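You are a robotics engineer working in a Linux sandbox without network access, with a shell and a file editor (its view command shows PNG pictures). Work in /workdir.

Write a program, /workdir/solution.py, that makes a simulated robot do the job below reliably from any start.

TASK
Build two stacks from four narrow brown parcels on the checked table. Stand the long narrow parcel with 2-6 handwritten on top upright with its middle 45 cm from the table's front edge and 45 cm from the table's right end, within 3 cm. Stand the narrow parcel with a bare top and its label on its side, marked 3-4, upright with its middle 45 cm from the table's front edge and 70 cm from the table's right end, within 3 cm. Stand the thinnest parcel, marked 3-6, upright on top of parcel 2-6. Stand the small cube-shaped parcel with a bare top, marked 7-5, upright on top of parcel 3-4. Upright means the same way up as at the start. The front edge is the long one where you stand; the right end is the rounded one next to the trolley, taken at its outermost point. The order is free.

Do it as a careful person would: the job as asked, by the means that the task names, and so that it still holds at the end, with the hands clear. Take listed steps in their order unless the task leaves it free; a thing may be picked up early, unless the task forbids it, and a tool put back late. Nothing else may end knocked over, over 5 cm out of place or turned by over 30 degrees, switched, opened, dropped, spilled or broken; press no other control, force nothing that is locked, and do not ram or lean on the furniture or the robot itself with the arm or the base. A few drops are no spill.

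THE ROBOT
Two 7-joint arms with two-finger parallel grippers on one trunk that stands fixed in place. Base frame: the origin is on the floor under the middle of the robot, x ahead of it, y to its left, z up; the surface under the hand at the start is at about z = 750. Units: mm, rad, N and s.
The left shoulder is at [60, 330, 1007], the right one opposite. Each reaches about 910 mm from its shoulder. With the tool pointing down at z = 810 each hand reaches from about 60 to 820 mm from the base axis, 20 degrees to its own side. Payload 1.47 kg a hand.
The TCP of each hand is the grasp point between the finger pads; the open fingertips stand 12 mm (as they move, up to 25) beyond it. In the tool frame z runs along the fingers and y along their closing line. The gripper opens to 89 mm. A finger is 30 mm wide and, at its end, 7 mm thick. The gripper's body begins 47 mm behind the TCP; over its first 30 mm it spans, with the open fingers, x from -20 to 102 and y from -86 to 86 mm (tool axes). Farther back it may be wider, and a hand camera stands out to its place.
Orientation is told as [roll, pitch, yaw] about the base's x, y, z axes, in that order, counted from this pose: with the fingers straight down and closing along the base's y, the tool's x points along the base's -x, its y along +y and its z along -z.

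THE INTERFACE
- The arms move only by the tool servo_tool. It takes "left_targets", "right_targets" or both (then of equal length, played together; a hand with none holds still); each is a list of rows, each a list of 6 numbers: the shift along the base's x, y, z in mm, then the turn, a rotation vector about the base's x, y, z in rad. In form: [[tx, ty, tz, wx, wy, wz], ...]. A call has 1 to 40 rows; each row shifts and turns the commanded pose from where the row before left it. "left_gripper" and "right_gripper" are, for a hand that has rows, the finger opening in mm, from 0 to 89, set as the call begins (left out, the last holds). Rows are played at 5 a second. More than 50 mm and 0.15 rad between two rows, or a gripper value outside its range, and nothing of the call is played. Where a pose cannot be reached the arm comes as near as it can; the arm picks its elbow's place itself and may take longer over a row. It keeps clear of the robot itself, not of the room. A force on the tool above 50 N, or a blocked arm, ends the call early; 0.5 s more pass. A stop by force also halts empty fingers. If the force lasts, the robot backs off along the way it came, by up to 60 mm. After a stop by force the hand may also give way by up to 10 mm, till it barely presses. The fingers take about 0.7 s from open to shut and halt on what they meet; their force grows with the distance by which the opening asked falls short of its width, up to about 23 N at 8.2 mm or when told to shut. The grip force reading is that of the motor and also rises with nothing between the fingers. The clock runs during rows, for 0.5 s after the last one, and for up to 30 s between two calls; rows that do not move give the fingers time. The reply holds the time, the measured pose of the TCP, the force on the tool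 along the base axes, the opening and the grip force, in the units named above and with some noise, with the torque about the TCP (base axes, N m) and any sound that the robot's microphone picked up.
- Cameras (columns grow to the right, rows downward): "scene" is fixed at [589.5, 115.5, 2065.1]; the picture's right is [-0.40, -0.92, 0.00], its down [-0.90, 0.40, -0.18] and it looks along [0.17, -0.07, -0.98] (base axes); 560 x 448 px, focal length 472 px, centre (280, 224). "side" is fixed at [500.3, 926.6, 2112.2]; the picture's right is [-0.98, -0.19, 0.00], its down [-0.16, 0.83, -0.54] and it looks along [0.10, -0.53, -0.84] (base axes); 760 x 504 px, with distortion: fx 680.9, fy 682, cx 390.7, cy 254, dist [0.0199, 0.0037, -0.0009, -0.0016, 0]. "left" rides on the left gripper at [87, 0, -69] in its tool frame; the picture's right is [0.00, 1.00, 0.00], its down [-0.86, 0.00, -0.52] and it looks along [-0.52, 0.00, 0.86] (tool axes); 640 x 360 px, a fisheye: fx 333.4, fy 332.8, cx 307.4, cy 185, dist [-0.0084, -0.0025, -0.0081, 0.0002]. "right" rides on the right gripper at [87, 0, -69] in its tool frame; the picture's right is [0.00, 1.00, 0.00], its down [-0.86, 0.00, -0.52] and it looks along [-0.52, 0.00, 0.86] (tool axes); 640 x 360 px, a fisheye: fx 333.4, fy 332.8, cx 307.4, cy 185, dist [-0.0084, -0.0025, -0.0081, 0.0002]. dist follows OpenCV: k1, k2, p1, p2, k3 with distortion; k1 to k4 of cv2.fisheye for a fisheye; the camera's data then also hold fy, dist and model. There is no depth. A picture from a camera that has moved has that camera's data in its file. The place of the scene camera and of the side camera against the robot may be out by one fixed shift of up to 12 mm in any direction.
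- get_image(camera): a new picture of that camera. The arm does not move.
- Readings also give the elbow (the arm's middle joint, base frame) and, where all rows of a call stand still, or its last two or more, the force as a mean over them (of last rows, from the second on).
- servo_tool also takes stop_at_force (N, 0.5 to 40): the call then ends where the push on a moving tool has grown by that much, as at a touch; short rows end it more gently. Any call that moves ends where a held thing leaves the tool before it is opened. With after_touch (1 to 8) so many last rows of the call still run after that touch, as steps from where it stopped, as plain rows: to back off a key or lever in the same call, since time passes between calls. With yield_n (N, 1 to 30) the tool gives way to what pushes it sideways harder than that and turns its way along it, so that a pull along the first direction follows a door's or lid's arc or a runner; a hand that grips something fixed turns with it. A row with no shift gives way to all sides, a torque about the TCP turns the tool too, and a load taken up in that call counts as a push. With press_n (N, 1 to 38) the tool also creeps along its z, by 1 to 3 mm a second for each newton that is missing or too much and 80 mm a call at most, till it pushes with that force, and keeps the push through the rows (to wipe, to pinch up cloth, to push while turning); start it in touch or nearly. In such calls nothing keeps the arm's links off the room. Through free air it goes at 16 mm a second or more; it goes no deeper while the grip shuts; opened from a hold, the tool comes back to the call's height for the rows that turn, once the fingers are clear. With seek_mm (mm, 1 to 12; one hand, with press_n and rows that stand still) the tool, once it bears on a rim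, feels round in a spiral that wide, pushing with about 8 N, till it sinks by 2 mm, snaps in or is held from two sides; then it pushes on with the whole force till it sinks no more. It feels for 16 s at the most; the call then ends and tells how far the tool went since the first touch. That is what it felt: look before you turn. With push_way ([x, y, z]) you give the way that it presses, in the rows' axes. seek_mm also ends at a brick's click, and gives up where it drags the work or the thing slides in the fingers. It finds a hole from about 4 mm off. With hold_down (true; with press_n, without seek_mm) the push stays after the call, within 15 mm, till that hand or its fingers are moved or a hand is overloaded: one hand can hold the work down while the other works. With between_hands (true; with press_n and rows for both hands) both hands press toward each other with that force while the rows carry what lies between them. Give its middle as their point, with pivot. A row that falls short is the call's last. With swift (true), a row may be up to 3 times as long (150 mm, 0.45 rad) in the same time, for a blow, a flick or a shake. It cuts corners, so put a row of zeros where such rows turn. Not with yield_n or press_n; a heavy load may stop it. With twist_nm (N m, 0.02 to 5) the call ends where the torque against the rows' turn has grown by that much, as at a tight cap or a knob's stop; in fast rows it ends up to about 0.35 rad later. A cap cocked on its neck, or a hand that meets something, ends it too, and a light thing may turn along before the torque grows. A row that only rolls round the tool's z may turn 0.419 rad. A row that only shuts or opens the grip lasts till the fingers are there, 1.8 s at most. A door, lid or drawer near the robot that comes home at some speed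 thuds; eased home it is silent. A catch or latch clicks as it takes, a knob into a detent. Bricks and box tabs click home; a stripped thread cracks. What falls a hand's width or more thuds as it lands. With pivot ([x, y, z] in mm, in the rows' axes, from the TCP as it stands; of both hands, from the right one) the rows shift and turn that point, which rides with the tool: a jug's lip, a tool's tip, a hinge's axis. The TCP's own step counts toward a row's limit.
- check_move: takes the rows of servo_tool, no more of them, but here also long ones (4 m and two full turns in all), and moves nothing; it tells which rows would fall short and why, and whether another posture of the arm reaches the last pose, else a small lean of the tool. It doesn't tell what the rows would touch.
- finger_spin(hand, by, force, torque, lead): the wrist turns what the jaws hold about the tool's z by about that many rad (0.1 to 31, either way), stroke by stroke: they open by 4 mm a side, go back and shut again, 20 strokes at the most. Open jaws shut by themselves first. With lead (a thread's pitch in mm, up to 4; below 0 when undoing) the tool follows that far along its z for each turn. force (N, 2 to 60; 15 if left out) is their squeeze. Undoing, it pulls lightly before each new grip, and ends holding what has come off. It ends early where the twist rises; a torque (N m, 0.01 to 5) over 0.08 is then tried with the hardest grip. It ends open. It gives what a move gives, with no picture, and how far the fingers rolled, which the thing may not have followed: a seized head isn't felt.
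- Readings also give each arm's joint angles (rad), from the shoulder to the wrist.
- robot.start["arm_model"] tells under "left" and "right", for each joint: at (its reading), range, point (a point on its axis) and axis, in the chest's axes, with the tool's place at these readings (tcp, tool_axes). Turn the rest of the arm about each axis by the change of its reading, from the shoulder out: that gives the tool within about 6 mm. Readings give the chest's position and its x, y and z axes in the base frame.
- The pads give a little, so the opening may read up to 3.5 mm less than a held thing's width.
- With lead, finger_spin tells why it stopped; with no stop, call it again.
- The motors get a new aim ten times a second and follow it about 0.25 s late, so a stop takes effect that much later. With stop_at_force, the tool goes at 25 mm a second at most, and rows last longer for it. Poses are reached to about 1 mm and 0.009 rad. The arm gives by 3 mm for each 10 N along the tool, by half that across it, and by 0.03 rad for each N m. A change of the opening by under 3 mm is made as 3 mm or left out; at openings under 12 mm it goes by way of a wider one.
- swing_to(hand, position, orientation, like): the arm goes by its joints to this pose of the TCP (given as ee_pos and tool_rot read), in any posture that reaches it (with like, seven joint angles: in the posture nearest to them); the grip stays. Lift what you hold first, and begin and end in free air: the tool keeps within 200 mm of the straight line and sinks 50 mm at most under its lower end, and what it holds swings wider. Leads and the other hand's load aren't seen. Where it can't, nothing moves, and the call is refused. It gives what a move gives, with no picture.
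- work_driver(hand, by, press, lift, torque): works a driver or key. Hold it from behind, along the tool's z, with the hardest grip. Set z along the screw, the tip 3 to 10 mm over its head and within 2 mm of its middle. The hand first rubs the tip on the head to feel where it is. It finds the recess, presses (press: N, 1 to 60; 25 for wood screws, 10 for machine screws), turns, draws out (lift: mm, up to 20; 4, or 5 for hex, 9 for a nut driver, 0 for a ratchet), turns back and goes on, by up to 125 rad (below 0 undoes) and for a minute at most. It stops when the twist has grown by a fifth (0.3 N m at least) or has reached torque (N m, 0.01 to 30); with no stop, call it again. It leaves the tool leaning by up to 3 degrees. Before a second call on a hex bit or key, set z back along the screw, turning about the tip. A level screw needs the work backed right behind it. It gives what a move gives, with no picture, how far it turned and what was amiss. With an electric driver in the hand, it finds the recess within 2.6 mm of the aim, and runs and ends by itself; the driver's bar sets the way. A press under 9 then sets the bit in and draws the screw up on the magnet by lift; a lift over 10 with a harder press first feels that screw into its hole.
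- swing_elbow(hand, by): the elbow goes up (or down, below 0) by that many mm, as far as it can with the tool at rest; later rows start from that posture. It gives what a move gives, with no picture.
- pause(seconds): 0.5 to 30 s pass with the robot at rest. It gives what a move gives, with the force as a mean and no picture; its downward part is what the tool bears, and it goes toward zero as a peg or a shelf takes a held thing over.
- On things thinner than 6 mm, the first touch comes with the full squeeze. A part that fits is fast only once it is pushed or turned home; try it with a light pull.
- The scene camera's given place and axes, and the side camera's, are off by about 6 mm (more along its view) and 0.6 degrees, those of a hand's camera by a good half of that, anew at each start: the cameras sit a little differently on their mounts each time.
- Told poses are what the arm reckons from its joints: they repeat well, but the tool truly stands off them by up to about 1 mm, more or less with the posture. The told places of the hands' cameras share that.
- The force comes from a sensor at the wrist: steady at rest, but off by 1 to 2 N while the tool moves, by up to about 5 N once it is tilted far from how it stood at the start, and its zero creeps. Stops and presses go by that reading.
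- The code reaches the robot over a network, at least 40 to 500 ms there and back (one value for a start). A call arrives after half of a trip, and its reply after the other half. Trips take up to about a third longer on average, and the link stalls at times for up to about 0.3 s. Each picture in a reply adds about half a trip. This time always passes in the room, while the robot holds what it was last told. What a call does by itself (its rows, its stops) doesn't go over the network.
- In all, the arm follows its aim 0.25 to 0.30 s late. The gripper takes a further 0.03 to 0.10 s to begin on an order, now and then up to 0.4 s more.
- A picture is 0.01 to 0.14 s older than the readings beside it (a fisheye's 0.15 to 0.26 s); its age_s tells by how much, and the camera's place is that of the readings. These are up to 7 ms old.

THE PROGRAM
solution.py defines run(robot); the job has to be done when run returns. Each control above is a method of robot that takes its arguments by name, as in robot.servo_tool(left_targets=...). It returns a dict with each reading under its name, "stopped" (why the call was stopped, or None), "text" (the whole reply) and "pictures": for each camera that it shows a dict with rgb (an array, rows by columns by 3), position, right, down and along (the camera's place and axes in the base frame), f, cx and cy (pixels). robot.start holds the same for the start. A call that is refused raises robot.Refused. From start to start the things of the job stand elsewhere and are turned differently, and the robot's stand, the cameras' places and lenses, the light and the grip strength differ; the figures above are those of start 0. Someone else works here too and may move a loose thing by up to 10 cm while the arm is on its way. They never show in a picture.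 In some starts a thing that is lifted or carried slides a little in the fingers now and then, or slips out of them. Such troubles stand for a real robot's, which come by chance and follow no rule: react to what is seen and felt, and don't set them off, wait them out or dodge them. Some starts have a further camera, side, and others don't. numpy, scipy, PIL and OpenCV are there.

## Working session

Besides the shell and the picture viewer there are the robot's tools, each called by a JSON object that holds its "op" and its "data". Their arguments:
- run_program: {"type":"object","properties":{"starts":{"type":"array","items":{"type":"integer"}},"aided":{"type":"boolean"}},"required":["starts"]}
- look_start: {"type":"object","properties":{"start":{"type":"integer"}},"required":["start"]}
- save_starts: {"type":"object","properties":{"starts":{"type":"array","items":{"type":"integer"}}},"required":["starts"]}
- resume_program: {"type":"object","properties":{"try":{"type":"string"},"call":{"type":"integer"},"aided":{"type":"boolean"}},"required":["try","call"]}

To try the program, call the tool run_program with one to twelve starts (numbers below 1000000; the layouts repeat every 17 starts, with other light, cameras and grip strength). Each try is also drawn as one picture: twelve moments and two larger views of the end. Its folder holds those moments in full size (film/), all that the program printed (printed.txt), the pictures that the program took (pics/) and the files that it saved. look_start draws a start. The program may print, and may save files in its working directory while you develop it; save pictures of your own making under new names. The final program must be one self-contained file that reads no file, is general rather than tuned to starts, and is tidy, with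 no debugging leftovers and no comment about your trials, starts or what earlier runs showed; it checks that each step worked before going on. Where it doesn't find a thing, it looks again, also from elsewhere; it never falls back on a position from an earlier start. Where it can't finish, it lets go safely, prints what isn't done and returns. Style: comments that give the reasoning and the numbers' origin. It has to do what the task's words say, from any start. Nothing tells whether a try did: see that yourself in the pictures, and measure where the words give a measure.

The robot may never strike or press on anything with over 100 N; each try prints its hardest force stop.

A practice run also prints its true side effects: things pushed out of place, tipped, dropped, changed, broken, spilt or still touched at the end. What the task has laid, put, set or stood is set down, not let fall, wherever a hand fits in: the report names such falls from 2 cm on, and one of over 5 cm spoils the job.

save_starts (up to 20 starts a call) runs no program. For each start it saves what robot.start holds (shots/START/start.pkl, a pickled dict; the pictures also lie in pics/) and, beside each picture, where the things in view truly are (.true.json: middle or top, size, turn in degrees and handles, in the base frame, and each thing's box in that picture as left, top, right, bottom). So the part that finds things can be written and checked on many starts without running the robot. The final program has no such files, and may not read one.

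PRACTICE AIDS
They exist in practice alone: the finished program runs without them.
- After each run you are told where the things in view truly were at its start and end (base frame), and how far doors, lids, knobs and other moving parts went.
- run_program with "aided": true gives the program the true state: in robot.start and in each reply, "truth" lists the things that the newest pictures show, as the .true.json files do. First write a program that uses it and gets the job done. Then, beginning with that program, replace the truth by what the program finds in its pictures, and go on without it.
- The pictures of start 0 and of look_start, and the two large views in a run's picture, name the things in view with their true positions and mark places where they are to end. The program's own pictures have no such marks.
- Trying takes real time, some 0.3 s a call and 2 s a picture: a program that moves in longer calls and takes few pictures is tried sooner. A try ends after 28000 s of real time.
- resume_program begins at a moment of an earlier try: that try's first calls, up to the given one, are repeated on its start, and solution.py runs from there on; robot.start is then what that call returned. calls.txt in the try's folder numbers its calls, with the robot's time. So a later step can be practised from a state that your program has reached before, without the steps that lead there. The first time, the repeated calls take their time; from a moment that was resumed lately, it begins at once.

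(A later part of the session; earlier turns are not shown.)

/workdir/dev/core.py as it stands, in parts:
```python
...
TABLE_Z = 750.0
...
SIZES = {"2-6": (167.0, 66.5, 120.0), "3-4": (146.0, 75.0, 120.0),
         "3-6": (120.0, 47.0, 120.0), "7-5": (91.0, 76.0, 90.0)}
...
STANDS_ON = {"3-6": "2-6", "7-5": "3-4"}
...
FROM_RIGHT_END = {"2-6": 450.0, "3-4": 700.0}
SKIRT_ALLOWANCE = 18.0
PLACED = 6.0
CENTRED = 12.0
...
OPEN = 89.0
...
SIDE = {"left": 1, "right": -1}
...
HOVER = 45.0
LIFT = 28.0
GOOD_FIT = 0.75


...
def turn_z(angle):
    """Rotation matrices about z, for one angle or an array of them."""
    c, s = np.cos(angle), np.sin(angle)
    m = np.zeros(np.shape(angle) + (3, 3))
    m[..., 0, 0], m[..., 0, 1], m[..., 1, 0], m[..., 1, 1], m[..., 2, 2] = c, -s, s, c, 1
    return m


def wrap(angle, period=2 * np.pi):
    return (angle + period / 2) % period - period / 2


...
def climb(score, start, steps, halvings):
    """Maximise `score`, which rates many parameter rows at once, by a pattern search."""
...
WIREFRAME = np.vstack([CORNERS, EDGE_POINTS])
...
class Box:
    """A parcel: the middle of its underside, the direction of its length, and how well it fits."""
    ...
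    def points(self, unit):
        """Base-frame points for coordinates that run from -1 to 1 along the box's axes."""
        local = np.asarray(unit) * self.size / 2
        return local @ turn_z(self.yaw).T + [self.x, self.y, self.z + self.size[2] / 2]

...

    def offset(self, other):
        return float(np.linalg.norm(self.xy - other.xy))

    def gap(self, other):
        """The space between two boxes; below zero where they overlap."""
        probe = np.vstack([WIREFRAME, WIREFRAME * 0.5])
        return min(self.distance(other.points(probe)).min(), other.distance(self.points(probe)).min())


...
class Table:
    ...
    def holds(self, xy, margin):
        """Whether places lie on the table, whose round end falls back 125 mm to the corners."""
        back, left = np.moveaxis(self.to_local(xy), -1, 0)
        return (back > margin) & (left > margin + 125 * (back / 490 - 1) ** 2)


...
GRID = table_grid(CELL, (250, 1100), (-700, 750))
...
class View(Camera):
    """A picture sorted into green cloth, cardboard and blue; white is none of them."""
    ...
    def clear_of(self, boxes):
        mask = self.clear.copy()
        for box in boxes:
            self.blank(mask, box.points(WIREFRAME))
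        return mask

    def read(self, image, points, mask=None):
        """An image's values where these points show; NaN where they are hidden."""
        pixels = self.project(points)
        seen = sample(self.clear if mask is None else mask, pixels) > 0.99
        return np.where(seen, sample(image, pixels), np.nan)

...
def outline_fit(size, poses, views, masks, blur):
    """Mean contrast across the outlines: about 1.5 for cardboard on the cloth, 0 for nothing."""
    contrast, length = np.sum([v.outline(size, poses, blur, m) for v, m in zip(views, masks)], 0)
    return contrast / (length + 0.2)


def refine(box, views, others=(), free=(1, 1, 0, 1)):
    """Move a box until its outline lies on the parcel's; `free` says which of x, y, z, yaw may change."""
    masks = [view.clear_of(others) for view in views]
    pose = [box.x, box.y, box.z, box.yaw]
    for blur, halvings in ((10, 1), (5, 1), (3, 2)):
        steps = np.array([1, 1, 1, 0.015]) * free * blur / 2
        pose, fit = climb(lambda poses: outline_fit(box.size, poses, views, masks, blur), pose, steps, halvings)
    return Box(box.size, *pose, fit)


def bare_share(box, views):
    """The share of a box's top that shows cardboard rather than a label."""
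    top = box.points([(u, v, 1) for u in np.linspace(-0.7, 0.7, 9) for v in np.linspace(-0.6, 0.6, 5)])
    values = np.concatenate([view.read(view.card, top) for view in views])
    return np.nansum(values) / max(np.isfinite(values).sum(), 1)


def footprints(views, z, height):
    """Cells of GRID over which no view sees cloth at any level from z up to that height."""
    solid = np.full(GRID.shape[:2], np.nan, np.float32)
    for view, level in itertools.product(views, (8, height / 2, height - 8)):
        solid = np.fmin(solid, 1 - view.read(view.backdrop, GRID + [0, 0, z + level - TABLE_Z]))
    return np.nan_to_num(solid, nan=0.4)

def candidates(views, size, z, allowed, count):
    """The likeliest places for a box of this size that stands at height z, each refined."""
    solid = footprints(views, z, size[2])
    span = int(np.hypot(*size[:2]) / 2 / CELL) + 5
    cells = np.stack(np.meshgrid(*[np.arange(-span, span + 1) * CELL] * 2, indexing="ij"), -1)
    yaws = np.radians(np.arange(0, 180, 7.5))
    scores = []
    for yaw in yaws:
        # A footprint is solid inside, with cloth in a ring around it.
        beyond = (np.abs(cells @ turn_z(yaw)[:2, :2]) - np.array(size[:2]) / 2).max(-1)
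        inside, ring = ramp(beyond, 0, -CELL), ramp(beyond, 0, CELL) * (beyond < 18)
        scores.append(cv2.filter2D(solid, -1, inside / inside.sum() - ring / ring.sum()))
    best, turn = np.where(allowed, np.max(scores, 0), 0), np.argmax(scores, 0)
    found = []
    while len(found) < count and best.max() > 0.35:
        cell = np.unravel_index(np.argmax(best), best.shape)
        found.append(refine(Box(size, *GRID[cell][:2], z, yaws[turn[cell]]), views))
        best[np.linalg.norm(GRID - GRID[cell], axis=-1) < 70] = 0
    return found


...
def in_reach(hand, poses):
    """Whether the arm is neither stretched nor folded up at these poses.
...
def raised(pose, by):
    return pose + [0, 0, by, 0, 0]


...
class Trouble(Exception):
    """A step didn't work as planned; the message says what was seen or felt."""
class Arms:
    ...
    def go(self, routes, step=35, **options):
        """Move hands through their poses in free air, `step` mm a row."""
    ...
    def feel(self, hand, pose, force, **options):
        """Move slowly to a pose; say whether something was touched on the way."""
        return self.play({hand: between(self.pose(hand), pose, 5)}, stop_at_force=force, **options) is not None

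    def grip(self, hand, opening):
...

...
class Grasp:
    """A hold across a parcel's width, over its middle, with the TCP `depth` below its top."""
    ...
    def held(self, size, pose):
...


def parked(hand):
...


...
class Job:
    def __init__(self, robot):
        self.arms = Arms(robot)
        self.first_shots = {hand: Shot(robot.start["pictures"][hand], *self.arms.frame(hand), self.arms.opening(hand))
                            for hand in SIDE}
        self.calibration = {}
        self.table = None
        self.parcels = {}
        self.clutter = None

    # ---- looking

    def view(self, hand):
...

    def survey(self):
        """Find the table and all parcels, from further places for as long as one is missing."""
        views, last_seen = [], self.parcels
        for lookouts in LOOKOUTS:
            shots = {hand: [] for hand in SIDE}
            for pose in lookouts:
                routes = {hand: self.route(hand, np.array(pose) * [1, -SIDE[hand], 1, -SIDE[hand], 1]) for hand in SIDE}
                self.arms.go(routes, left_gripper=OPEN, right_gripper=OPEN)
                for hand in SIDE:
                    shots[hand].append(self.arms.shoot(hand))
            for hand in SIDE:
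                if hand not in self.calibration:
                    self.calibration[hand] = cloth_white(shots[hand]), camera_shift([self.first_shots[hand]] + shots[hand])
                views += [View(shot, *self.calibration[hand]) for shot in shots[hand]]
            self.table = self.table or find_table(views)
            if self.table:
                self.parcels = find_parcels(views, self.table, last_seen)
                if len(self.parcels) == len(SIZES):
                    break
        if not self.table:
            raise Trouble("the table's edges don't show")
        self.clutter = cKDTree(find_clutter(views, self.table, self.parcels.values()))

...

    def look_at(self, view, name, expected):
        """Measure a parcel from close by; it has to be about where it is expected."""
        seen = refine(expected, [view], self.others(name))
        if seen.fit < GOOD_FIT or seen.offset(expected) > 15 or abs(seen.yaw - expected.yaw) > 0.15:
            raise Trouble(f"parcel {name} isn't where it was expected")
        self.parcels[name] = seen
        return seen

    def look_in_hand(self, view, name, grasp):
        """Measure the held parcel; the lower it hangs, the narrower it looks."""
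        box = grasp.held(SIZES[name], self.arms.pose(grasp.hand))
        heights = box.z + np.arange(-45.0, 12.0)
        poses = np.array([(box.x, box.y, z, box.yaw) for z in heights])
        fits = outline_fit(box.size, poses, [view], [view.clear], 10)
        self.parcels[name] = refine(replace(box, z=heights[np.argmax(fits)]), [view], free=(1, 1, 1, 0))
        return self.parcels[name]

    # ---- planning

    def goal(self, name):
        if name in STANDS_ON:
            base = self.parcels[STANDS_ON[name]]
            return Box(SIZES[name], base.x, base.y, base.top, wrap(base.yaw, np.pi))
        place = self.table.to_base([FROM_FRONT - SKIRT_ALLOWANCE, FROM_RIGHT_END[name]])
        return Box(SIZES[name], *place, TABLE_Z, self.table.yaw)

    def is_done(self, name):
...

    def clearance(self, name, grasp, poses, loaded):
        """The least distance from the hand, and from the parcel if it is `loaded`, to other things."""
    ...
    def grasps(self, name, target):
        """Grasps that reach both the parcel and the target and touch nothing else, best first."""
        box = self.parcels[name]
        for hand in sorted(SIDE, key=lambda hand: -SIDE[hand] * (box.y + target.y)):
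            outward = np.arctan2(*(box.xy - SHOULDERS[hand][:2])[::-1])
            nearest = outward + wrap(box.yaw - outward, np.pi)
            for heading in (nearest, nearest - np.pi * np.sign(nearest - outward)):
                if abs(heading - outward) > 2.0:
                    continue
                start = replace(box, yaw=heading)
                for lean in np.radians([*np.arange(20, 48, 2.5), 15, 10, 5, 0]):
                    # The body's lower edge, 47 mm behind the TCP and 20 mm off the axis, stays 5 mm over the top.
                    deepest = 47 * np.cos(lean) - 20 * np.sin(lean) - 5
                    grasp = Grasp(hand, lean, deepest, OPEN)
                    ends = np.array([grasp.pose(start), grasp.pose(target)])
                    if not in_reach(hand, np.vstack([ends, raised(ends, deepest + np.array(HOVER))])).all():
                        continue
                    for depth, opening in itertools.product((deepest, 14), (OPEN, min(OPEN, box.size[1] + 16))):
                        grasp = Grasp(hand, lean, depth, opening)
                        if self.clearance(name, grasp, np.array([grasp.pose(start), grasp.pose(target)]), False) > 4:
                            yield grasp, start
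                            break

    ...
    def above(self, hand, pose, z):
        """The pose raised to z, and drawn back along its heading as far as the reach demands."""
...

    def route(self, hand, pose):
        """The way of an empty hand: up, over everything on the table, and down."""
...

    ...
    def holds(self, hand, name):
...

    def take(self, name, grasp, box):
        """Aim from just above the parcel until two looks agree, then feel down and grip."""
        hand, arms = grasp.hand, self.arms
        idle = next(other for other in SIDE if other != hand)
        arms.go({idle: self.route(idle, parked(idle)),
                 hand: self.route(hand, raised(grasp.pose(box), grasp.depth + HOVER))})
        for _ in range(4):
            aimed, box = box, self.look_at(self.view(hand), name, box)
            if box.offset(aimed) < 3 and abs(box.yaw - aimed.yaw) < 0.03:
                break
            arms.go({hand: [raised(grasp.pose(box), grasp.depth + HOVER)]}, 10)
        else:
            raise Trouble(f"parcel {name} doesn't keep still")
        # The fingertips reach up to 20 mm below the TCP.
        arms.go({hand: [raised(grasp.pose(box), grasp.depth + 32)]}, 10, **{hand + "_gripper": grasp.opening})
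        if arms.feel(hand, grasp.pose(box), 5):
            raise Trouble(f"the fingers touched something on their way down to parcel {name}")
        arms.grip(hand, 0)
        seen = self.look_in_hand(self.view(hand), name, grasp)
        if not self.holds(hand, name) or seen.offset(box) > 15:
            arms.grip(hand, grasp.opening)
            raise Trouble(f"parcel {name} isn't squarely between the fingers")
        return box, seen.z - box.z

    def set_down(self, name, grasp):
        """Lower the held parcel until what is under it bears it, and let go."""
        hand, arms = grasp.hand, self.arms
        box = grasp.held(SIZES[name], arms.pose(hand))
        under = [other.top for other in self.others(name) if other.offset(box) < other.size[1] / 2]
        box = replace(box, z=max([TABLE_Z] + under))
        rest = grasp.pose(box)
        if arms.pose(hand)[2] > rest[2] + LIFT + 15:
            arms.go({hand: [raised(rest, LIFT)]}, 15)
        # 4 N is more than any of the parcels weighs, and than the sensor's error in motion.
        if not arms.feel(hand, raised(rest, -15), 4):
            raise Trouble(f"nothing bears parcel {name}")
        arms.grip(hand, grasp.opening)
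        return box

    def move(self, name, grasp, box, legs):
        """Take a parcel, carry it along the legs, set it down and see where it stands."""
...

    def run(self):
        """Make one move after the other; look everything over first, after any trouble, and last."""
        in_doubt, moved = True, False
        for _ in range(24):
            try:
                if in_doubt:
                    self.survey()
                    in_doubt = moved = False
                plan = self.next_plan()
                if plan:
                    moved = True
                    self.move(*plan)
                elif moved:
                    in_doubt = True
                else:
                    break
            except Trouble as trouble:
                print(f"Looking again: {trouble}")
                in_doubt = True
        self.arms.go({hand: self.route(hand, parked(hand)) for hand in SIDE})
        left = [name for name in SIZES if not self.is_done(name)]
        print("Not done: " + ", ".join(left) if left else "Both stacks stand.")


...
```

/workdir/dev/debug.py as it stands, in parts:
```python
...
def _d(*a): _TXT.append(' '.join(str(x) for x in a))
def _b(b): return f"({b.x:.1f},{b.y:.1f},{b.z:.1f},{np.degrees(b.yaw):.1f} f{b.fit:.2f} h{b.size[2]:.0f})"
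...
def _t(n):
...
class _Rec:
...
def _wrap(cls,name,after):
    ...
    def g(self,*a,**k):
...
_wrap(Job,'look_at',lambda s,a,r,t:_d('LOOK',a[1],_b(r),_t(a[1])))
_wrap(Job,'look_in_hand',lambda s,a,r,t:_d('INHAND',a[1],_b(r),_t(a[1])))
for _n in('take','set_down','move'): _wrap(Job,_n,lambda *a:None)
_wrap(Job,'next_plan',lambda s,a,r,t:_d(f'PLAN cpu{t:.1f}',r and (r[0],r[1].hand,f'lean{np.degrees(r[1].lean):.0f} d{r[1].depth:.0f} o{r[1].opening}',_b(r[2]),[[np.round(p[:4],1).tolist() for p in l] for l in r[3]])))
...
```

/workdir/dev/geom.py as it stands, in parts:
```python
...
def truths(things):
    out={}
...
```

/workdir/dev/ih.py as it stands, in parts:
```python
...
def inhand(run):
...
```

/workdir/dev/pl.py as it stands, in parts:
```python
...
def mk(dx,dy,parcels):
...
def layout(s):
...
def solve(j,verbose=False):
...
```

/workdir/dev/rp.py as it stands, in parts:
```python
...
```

```bash
cd /workdir/dev; python - <<'E'
s=open('core.py').read()
a=s.index("def refine("); b=s.index("def bare_share")
s=s[:a]+'''def refine(box, views, others=(), free=(1, 1, 0, 1)):
    """Move a box until its outline lies on the parcel's, leaving out what overlaps `others`.

    `free` says what may change: its place along its length and across it, its height, its yaw.
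    """
    masks = [view.clear_of(others) for view in views]
    start, change, axes = np.array([box.x, box.y, box.z, box.yaw]), np.zeros(4), np.eye(4)
    axes[:3, :3] = turn_z(box.yaw).T
    for blur, halvings in ((10, 1), (5, 1), (3, 2)):
        steps = np.array([1, 1, 1, 0.015]) * free * blur / 2
        change, fit = climb(lambda changes: outline_fit(box.size, start + changes @ axes, views, masks, blur),
                            change, steps, halvings)
    return Box(box.size, *(start + change @ axes), fit)


def refine_height(box, view, others):
    """Fit a held parcel that may have slid down; the lower it hangs, the narrower it looks."""
    poses = np.array([(box.x, box.y, box.z - slide, box.yaw) for slide in range(-4, 46)])
    fits = outline_fit(box.size, poses, [view], [view.clear_of(others)], 10)
    return refine(replace(box, z=poses[np.argmax(fits), 2]), [view], others, free=(1, 0, 1, 0))


'''+s[b:]
s=s.replace('''    def offset(self, other):''','''    def carried(self, a, b):
        """The box after the hand that holds it has gone from pose a to pose b."""
        x, y, z = turn_z(b[3] - a[3]) @ ([self.x, self.y, self.z] - a[:3]) + b[:3]
        return replace(self, x=x, y=y, z=z, yaw=self.yaw + b[3] - a[3])

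    def offset(self, other):''')
open('core.py','w').write(s)
E
cat > t11.py <<'E'
from ih import *
import geom
for run in sys.argv[1:]:
  log,cal,res=inhand(run); TR={}; k=0; prev=-10
  idx={i:(h,s) for i,h,s in res}
  for i,(n,kw,r) in enumerate(log):
    TR.update(geom.truths(r.get('truth') or []))
    if i not in idx: continue
    h,s=idx[i]; v=View(s,*cal[h])
    pose=np.r_[s.tcp,np.arctan2(s.axes[0,1],-s.axes[1,1])]
    B={n:Box(SIZES[n],c[0],c[1],c[2]-SIZES[n][2]/2,y) for n,(c,y,t) in TR.items()}
    first=log[i-1][1].get(h+'_gripper')==0
    if first: name=min(B,key=lambda n:np.linalg.norm(B[n].points([0,0,1])-s.tcp))
    others=[b for n,b in B.items() if n!=name]
    if first:
        ref=refine(B[name],[v],others,free=(0,1,1,1)); p0=pose; t0=B[name]
        print(i,name,'REF fit %.2f dz %.1f lat %.1f'%(ref.fit,ref.z-t0.z,ref.offset(t0)))
    else:
        e=ref.carried(p0,pose); b=refine_height(e,v,others); te=t0.carried(p0,pose)
        txt=''
        if name in STANDS_ON:
            base=B[STANDS_ON[name]]; bb=refine(base,[v],[x for n,x in B.items() if n!=STANDS_ON[name]]); txt='base fit %.2f off %.1f'%(bb.fit,bb.offset(base))
        print('   ',i,'z%.0f slide %.1f (true %.1f) along %.1f (true %.1f) tilt %s fit %.2f'%(pose[2],e.z-b.z,te.z-B[name].z,b.offset(e),B[name].offset(te),TR[name][2],b.fit),txt)
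E
python t11.py 008_start0 008_start2
```

```text
15 2-6 REF fit 1.13 dz -3.8 lat 0.0
    17 z867 slide -0.4 (true -0.5) along 3.7 (true 0.7) tilt 0 fit 1.37 
    19 z870 slide 27.5 (true 27.9) along 10.7 (true 17.5) tilt 0 fit 0.89 
39 2-6 REF fit 1.29 dz -3.8 lat 1.6
    41 z868 slide 0.1 (true 0.8) along 4.5 (true 0.5) tilt 0 fit 1.46 
    43 z869 slide -0.8 (true -0.2) along 4.1 (true 0.7) tilt 0 fit 1.43 
55 3-4 REF fit 1.31 dz 2.8 lat 2.8
    57 z866 slide 0.5 (true 0.2) along 0.4 (true 0.6) tilt 0 fit 1.36 
    59 z869 slide 2.9 (true 27.7) along 0.5 (true 85.0) tilt 1 fit 0.24 
77 3-4 REF fit 0.91 dz 1.2 lat 0.8
    79 z866 slide 0.2 (true 0.2) along 0.0 (true 0.1) tilt 0 fit 0.96 
    81 z867 slide -4.5 (true 27.0) along 0.4 (true 60.5) tilt 0 fit 0.17 
99 3-4 REF fit 1.14 dz -3.8 lat 0.8
    101 z866 slide 0.1 (true -0.2) along 0.4 (true 0.2) tilt 0 fit 1.37 
    103 z868 slide 0.0 (true 0.3) along 0.0 (true 0.5) tilt 0 fit 1.15 
115 3-6 REF fit 1.23 dz -1.6 lat 1.3
    117 z873 slide 0.2 (true -0.1) along 0.4 (true 0.6) tilt 0 fit 1.24 base fit 1.27 off 2.5
    119 z874 slide 2.6 (true -0.1) along 0.9 (true 0.7) tilt 0 fit 1.32 base fit 0.98 off 3.8
136 7-5 REF fit 1.29 dz -2.1 lat 0.5
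    138 z839 slide 0.0 (true -0.5) along 0.9 (true 0.9) tilt 0 fit 1.31 base fit 1.03 off 4.3
    140 z840 slide 27.0 (true 27.7) along 1.6 (true 13.3) tilt 0 fit 0.44 base fit 1.05 off 2.5
152 7-5 REF fit 0.95 dz -1.2 lat 0.5
    154 z838 slide 0.1 (true -1.0) along 0.1 (true 0.2) tilt 0 fit 1.00 base fit 1.05 off 1.8
    156 z841 slide 0.2 (true -0.7) along 0.1 (true 0.8) tilt 0 fit 0.93 base fit 1.05 off 2.5
    158 z960 slide 0.6 (true -0.1) along 0.5 (true 0.8) tilt 0 fit 0.91 base fit 1.16 off 3.5
    160 z961 slide 1.0 (true 0.3) along 0.4 (true 0.2) tilt 0 fit 1.16 base fit 1.43 off 1.7
174 3-6 REF fit 1.43 dz 3.0 lat 1.2
    176 z885 slide -1.4 (true 0.5) along 0.4 (true 0.6) tilt 0 fit 1.36 base fit 1.00 off 3.2
    178 z884 slide -0.1 (true 0.2) along 0.4 (true 0.8) tilt 0 fit 1.08 base fit 1.33 off 1.2
190 3-6 REF fit 1.33 dz -2.5 lat 1.2
    192 z873 slide -0.5 (true 0.0) along 0.9 (true 0.4) tilt 0 fit 1.32 base fit 1.42 off 1.3
    194 z874 slide -0.2 (true 0.6) along 0.8 (true 0.6) tilt 0 fit 1.38 base fit 1.01 off 4.0
    196 z993 slide -0.8 (true 3.6) along 2.5 (true 0.8) tilt 2 fit 1.62 base fit 1.11 off 1.1
    198 z1000 slide 4.9 (true 8.4) along 2.9 (true 0.8) tilt 4 fit 1.16 base fit 0.00 off 0.0
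13 2-6 REF fit 1.04 dz 4.6 lat 0.9
    15 z866 slide 0.4 (true 0.8) along 0.8 (true 0.5) tilt 0 fit 1.15 
    17 z867 slide 1.2 (true 0.6) along 0.5 (true 0.6) tilt 0 fit 0.74 
29 3-4 REF fit 1.23 dz -3.4 lat 1.2
    31 z866 slide -0.2 (true 0.5) along 0.4 (true 0.8) tilt 0 fit 1.25 
    33 z869 slide 0.4 (true 0.4) along 0.4 (true 0.4) tilt 0 fit 1.40 
45 3-6 REF fit 1.00 dz -0.9 lat 0.5
    47 z867 slide -0.2 (true 0.0) along 0.0 (true 0.4) tilt 0 fit 0.98 base fit 0.92 off 5.3
    49 z866 slide -1.1 (true 0.5) along 0.0 (true 0.9) tilt 0 fit 1.42 base fit 1.24 off 1.2
    51 z991 slide -1.0 (true -0.1) along 0.4 (true 0.5) tilt 0 fit 1.40 base fit 1.19 off 2.1
    53 z989 slide 0.4 (true 0.7) along 0.0 (true 0.4) tilt 0 fit 0.91 base fit 1.57 off 3.4
65 7-5 REF fit 0.90 dz -7.1 lat 0.9
    67 z836 slide 0.4 (true 0.6) along 0.4 (true 0.2) tilt 0 fit 0.95 base fit 1.09 off 24.5
    69 z840 slide 1.5 (true -0.2) along 0.9 (true 0.7) tilt 0 fit 0.73 base fit 1.14 off 4.6
    71 z957 slide 1.4 (true 0.5) along 0.9 (true 0.5) tilt 0 fit 0.87 base fit 1.07 off 3.6
    73 z957 slide 1.5 (true 0.6) along 1.2 (true 0.5) tilt 0 fit 0.99 base fit 1.40 off 1.0
```

```bash
cd /workdir/dev; python - <<'E'
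s=open('core.py').read()
s=s.replace("SKIRT_ALLOWANCE = 18.0\nPLACED = 6.0","SKIRT_ALLOWANCE = 22.0\nPLACED = 5.0")
s=s.replace('''        found.append(refine(Box(size, *GRID[cell][:2], z, yaws[turn[cell]]), views))
''','''        # The footprint is too coarse to tell the length of a nearly square parcel from its width.
        turns = (0, np.pi / 2) if size[0] < 1.3 * size[1] else (0,)
        boxes = [refine(Box(size, *GRID[cell][:2], z, yaws[turn[cell]] + by), views) for by in turns]
        found.append(max(boxes, key=lambda box: box.fit))
''')
s=s.replace('''        self.clutter = cKDTree(find_clutter''','''        # A look from close by is the more exact one, so it stands where the survey agrees with it.
        for name, box in last_seen.items():
            if name in self.parcels and box.agrees(self.parcels[name], 7):
                self.parcels[name] = box
        self.clutter = cKDTree(find_clutter''')
s=s.replace('''    def gap(self, other):''','''    def agrees(self, other, within):
        """Whether two measurements differ by less than so many mm, and hundredths of a radian."""
        turn = abs(wrap(self.yaw - other.yaw, np.pi))
        return self.z == other.z and max(self.offset(other), 100 * turn) < within

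    def gap(self, other):''')
a=s.index("    def look_at(self"); b=s.index("    # ---- planning")
s=s[:a]+'''    def look_at(self, view, name, expected):
        """Measure a parcel from close by; it has to be about where it is expected."""
        seen = refine(expected, [view], self.others(name))
        if seen.fit < GOOD_FIT or not seen.agrees(expected, 15):
            raise Trouble(f"parcel {name} isn't where it was expected")
        return seen

'''+s[b:]
s=s.replace('''                    if not in_reach(hand, np.vstack([ends, raised(ends, deepest + np.array(HOVER))])).all():
                        continue
                    for depth, opening in itertools.product((deepest, 14), (OPEN, min(OPEN, box.size[1] + 16))):
                        grasp = Grasp(hand, lean, depth, opening)
                        if self.clearance(name, grasp, np.array([grasp.pose(start), grasp.pose(target)]), False) > 4:
''','''                    if not in_reach(hand, np.array([*ends, raised(ends[0], deepest + HOVER), raised(ends[1], LIFT + 15)])).all():
                        continue
                    for depth, opening in itertools.product(np.arange(deepest, 12, -4), (OPEN, min(OPEN, box.size[1] + 16))):
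                        grasp = Grasp(hand, lean, depth, opening)
                        if self.clearance(name, grasp, np.array([grasp.pose(start), grasp.pose(target)]), False) > 4:
''')
a=s.index("    def take(self"); b=s.index("    def run(self)")
s=s[:a]+'''    def take(self, name, grasp, box):
        """Aim from just above the parcel until two looks agree, then feel down and grip."""
        hand, arms = grasp.hand, self.arms
        idle = next(other for other in SIDE if other != hand)
        arms.go({idle: self.route(idle, parked(idle)),
                 hand: self.route(hand, raised(grasp.pose(box), grasp.depth + HOVER))})
        for _ in range(4):
            aimed, box = box, self.look_at(self.view(hand), name, box)
            if box.agrees(aimed, 3):
                break
            arms.go({hand: [raised(grasp.pose(box), grasp.depth + HOVER)]}, 10)
        else:
            raise Trouble(f"parcel {name} doesn't keep still")
        # The fingertips reach up to 20 mm below the TCP.
        arms.go({hand: [raised(grasp.pose(box), grasp.depth + 32)]}, 10, **{hand + "_gripper": grasp.opening})
        if arms.feel(hand, grasp.pose(box), 5):
            raise Trouble(f"the fingers touched something on their way down to parcel {name}")
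        arms.grip(hand, 0)
        # From here on the parcel is compared with how it looks now, which cancels the camera's errors.
        gripped = refine(box, [self.view(hand)], self.others(name), free=(0, 1, 1, 1))
        if not self.holds(hand, name) or gripped.fit < HELD_FIT:
            arms.grip(hand, grasp.opening)
            raise Trouble(f"parcel {name} isn't squarely between the fingers")
        return gripped

    def carry(self, name, grasp, gripped, legs):
        """Lift the parcel and carry it along the legs, for as long as it hangs well in the fingers."""
        hand, arms = grasp.hand, self.arms
        start, slide = arms.pose(hand), 0.0
        legs = [[raised(start, LIFT)]] + legs
        for leg in legs:
            self.refuge = arms.pose(hand)
            arms.go({hand: [raised(pose, slide) for pose in leg]}, 20)
            if not self.holds(hand, name):
                raise Trouble(f"parcel {name} has slipped out")
            if leg is legs[-1]:
                break
            view, expected = self.view(hand), gripped.carried(start, arms.pose(hand))
            self.parcels[name] = seen = refine_height(expected, view, self.others(name))
            slide = max(0.0, expected.z - seen.z)
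            if seen.fit < HELD_FIT or grasp.depth - slide < 6:
                print(f"Parcel {name} has slid in the fingers; setting it down for a new grip")
                break
            if name in STANDS_ON and leg is legs[-2] and seen.z > TABLE_Z + 100 and self.is_done(STANDS_ON[name]):
                self.look_at(view, STANDS_ON[name], self.parcels[STANDS_ON[name]])

    def set_down(self, name, grasp):
        """Lower the held parcel until what is under it bears it, and let go."""
        hand, arms = grasp.hand, self.arms
        box = grasp.held(SIZES[name], arms.pose(hand))
        under = [other.top for other in self.others(name) if other.offset(box) < other.size[1] / 2]
        box = replace(box, z=max([TABLE_Z] + under))
        rest = grasp.pose(box)
        # A parcel that hung 50 mm lower than it was gripped would have left the fingers.
        if arms.pose(hand)[2] > rest[2] + 60:
            arms.go({hand: [raised(rest, 50)]}, 15)
        # 4 N is more than any of the parcels weighs, and than the sensor's error in motion.
        if not arms.feel(hand, raised(rest, -15), 4):
            raise Trouble(f"nothing bears parcel {name}")
        arms.grip(hand, grasp.opening)
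        return box

    def move(self, name, grasp, box, legs):
        """Take a parcel, carry it, set it down and see where it stands."""
        hand, arms = grasp.hand, self.arms
        gripped = self.take(name, grasp, box)
        try:
            self.carry(name, grasp, gripped, legs)
            box = self.set_down(name, grasp)
        except Trouble:
            # Never open in the air: go back to where the last leg began, and down from there.
            if self.holds(hand, name):
                arms.go({hand: [raised(arms.pose(hand), 15), self.refuge]}, 15)
                self.set_down(name, grasp)
            arms.grip(hand, grasp.opening)
            raise
        arms.go({hand: [self.above(hand, arms.pose(hand), box.top + 90)]}, 20)
        if grasp.opening < OPEN:
            arms.grip(hand, OPEN)
        self.parcels[name] = self.look_at(self.view(hand), name, box)

'''+s[b:]
s=s.replace("GOOD_FIT = 0.75","GOOD_FIT = 0.75\nHELD_FIT = 0.55")
s=s.replace("        self.clutter = None\n","        self.clutter = None\n        self.refuge = None\n")
open('core.py','w').write(s)
d=open('debug.py').read()
a=d.index("_wrap(Job,'look_in_hand'"); b=d.index("for _n in")
d=d[:a]+'''_rh=refine_height
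def refine_height(box,view,others):
    r=_rh(box,view,others); n=[k for k in SIZES if SIZES[k]==box.size][0]
    _d('INHAND',n,f'slide {box.z-r.z:.1f}',_b(r),_t(n)); return r
_wrap(Job,'take',lambda s,a,r,t:_d('GRIPPED',a[0],_b(r),_t(a[0])))
'''+d[b:].replace("('take','set_down','move')","('carry','set_down')")
open('debug.py','w').write(d)
E
python pl.py; cat > pl2.py <<'E'
from pl import *
rng=np.random.default_rng(int(sys.argv[1])); mode=sys.argv[2]; bad=0; N=int(sys.argv[3]); lens=[]
L=[layout(s) for s in range(17)]
for k in range(N):
    s=k%17; dx,dy,P=L[s]; P=dict(P); j=mk(dx,dy,P)
    while True:
        P=dict(L[s][2])
        if mode=='moved':
            n=list(SIZES)[rng.integers(4)]; a=rng.uniform(0,6.283); r=rng.uniform(40,100); b=P[n]
            P[n]=replace(b,x=b.x+r*np.cos(a),y=b.y+r*np.sin(a),yaw=b.yaw+rng.normal()*.05)
        else:
            for base in FROM_RIGHT_END: P[base]=j.goal(base)
            n=['3-6','7-5'][rng.integers(2)]; g=P[STANDS_ON[n]]
            sd=-1 if n=='3-6' else 1
            if rng.random()<.2: sd=-sd
            P[n]=replace(P[n],x=g.x+rng.normal()*20,y=g.y+sd*rng.uniform(60,140),yaw=rng.normal()*.2)
            if rng.random()<.5:
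                o='3-6' if n=='7-5' else '7-5'; gg=P[STANDS_ON[o]]; P[o]=replace(P[o],x=gg.x,y=gg.y,z=gg.top,yaw=0.)
        if all(P[n].gap(b)>5 for m,b in P.items() if m!=n) and j.table.holds(P[n].xy,40) and j.clutter.query(P[n].points(WIREFRAME))[0].min()>5: break
    j=mk(dx,dy,P); t=time.time(); ok,seq=solve(j); lens.append(len(seq))
    if not ok or len(seq)>5 or time.time()-t>5:
        bad+=not ok; print(s,dx,dy,n,np.round([P[n].x-dx,P[n].y-dy,np.degrees(P[n].yaw)]),'gap %.0f'%min(P[n].gap(b) for m,b in P.items() if m!=n),ok,seq[:7],round(time.time()-t,1))
print('bad',bad,'of',N,np.bincount(lens))
E
python pl2.py 0 moved 170 | cut -c1-200| tail -30;  python pl2.py 0 fell 85 | cut -c1-200 | tail -30
```

```text
0 0.0 0.0 True ['2-6r20/d32/o89/1', '3-4l20/d32/o89/1', '3-6r28/d27/o89/111', '7-5l20/d32/o89/111'] 0.1
1 -50.0 0.0 True ['2-6r20/d32/o89/1', '3-4l20/d32/o89/1', '3-6r20/d32/o89/111', '7-5l20/d32/o89/111'] 0.1
2 -50.0 0.0 True ['2-6r20/d32/o89/1', '3-4l20/d32/o89/1', '3-6r20/d32/o89/111', '7-5l20/d32/o89/111'] 0.1
3 0.0 -50.0 True ['2-6r20/d32/o89/1', '3-4l20/d32/o89/1', '3-6r22/d31/o89/111', '7-5l25/d29/o89/111'] 0.1
4 50.0 0.0 True ['2-6r35/d22/o89/1', '3-4l30/d26/o89/1', '3-6r40/d18/o89/211', '7-5l32/d24/o89/111'] 0.1
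5 0.0 50.0 True ['2-6r25/d29/o89/1', '3-4l20/d32/o89/1', '3-6r32/d24/o89/211', '7-5l20/d32/o89/111'] 0.1
6 0.0 0.0 True ['2-6r20/d24/o89/1', '3-4l20/d32/o89/1', '3-6r28/d27/o89/111', '7-5l20/d32/o89/111'] 0.1
7 0.0 0.0 True ['2-6r20/d32/o89/1', '3-4l20/d32/o89/1', '3-6r28/d27/o89/111', '7-5l20/d32/o89/111'] 0.1
8 0.0 -50.0 True ['2-6r20/d32/o89/1', '3-4l20/d32/o89/1', '3-6r22/d31/o89/111', '7-5l25/d29/o89/111'] 0.1
9 0.0 -50.0 True ['2-6r20/d32/o89/1', '3-4l20/d32/o89/1', '3-6r22/d31/o89/111', '7-5l25/d29/o89/111'] 0.1
10 50.0 0.0 True ['2-6r35/d22/o89/1', '3-4l30/d26/o89/1', '3-6r40/d18/o89/111', '7-5l32/d24/o89/111'] 0.1
11 0.0 -50.0 True ['2-6r20/d32/o89/1', '3-4l20/d32/o89/1', '3-6r22/d31/o89/111', '7-5l25/d29/o89/211'] 0.1
12 -50.0 0.0 True ['2-6r20/d32/o89/1', '3-4l20/d32/o89/1', '3-6r20/d32/o89/111', '7-5l20/d32/o89/111'] 0.1
13 -50.0 50.0 True ['2-6r20/d32/o89/1', '3-4l20/d32/o89/1', '3-6r20/d32/o89/111', '7-5l20/d32/o89/111'] 0.1
14 0.0 0.0 True ['2-6r20/d32/o89/1', '3-4l20/d32/o89/1', '3-6r28/d27/o89/111', '7-5l20/d32/o89/111'] 0.1
15 -50.0 50.0 True ['2-6r20/d32/o89/1', '3-4l20/d32/o89/1', '3-6r20/d32/o89/111', '7-5l20/d32/o89/111'] 0.1
16 0.0 -50.0 True ['2-6r20/d32/o89/1', '3-4l20/d32/o89/1', '3-6r22/d31/o89/211', '7-5l25/d29/o89/111'] 0.1
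bad 0 of 170 [  0   0   0   0 167   3]
7 0.0 0.0 7-5 [809. 255. -17.] gap 14 False ['3-6r28/d27/o89/111'] 0.1
10 50.0 0.0 7-5 [838. 256.  -5.] gap 22 False [] 0.1
11 0.0 -50.0 7-5 [801. 268.  -8.] gap 33 False ['3-6r22/d31/o89/111'] 0.1
1 -50.0 0.0 3-6 [792.  27.  10.] gap 56 False [] 0.2
2 -50.0 0.0 7-5 [793. 243.  -8.] gap 7 False ['3-6r20/d32/o89/111'] 0.2
3 0.0 -50.0 7-5 [810. 274.  -7.] gap 39 False [] 0.1
6 0.0 0.0 7-5 [819. 238.  -3.] gap 6 False ['3-6r28/d27/o89/111'] 0.1
7 0.0 0.0 7-5 [789. 252.  -7.] gap 17 False [] 0.1
9 0.0 -50.0 7-5 [816. 271.  10.] gap 34 False ['3-6r22/d31/o89/111'] 0.1
14 0.0 0.0 7-5 [811.  31.   3.] gap 45 False [] 0.1
16 0.0 -50.0 7-5 [776.  48.   3.] gap 28 False ['3-6r22/d31/o89/211'] 0.2
0 0.0 0.0 7-5 [805. 261.  -2.] gap 30 False [] 0.1
2 -50.0 0.0 3-6 [ 839. -176.   -4.] gap 19 False [] 0.1
3 0.0 -50.0 7-5 [791. 265.  -7.] gap 30 False [] 0.1
4 50.0 0.0 3-6 [829.  30.   3.] gap 61 False [] 0.0
6 0.0 0.0 7-5 [798. 274.   4.] gap 41 False [] 0.1
8 0.0 -50.0 7-5 [783. 260. -13.] gap 21 False ['3-6r22/d31/o89/111'] 0.1
9 0.0 -50.0 7-5 [813. 265.  13.] gap 26 False ['3-6r22/d31/o89/111'] 0.1
10 50.0 0.0 7-5 [814. 260.   9.] gap 24 False ['3-6r40/d18/o89/111'] 0.1
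12 -50.0 0.0 7-5 [852. 256. -13.] gap 17 False [] 0.1
15 -50.0 50.0 7-5 [825.  26.   9.] gap 45 False [] 0.2
1 -50.0 0.0 7-5 [840. 265.  16.] gap 24 False ['3-6r20/d32/o89/111'] 0.2
6 0.0 0.0 7-5 [835. 276.  -0.] gap 46 False [] 0.1
8 0.0 -50.0 7-5 [825. 276.  21.] gap 33 False [] 0.1
9 0.0 -50.0 3-6 [ 823. -168.   -4.] gap 11 False ['7-5l25/d29/o89/111'] 0.1
10 50.0 0.0 7-5 [806. 250.   4.] gap 17 False [] 0.1
11 0.0 -50.0 7-5 [816. 283.   3.] gap 51 False ['3-6r22/d31/o89/111'] 0.1
14 0.0 0.0 7-5 [803. 274.  -8.] gap 39 False ['3-6r28/d27/o89/111'] 0.1
16 0.0 -50.0 7-5 [823.  64. -12.] gap 6 False [] 0.1
bad 40 of 85 [21 35 29]
```

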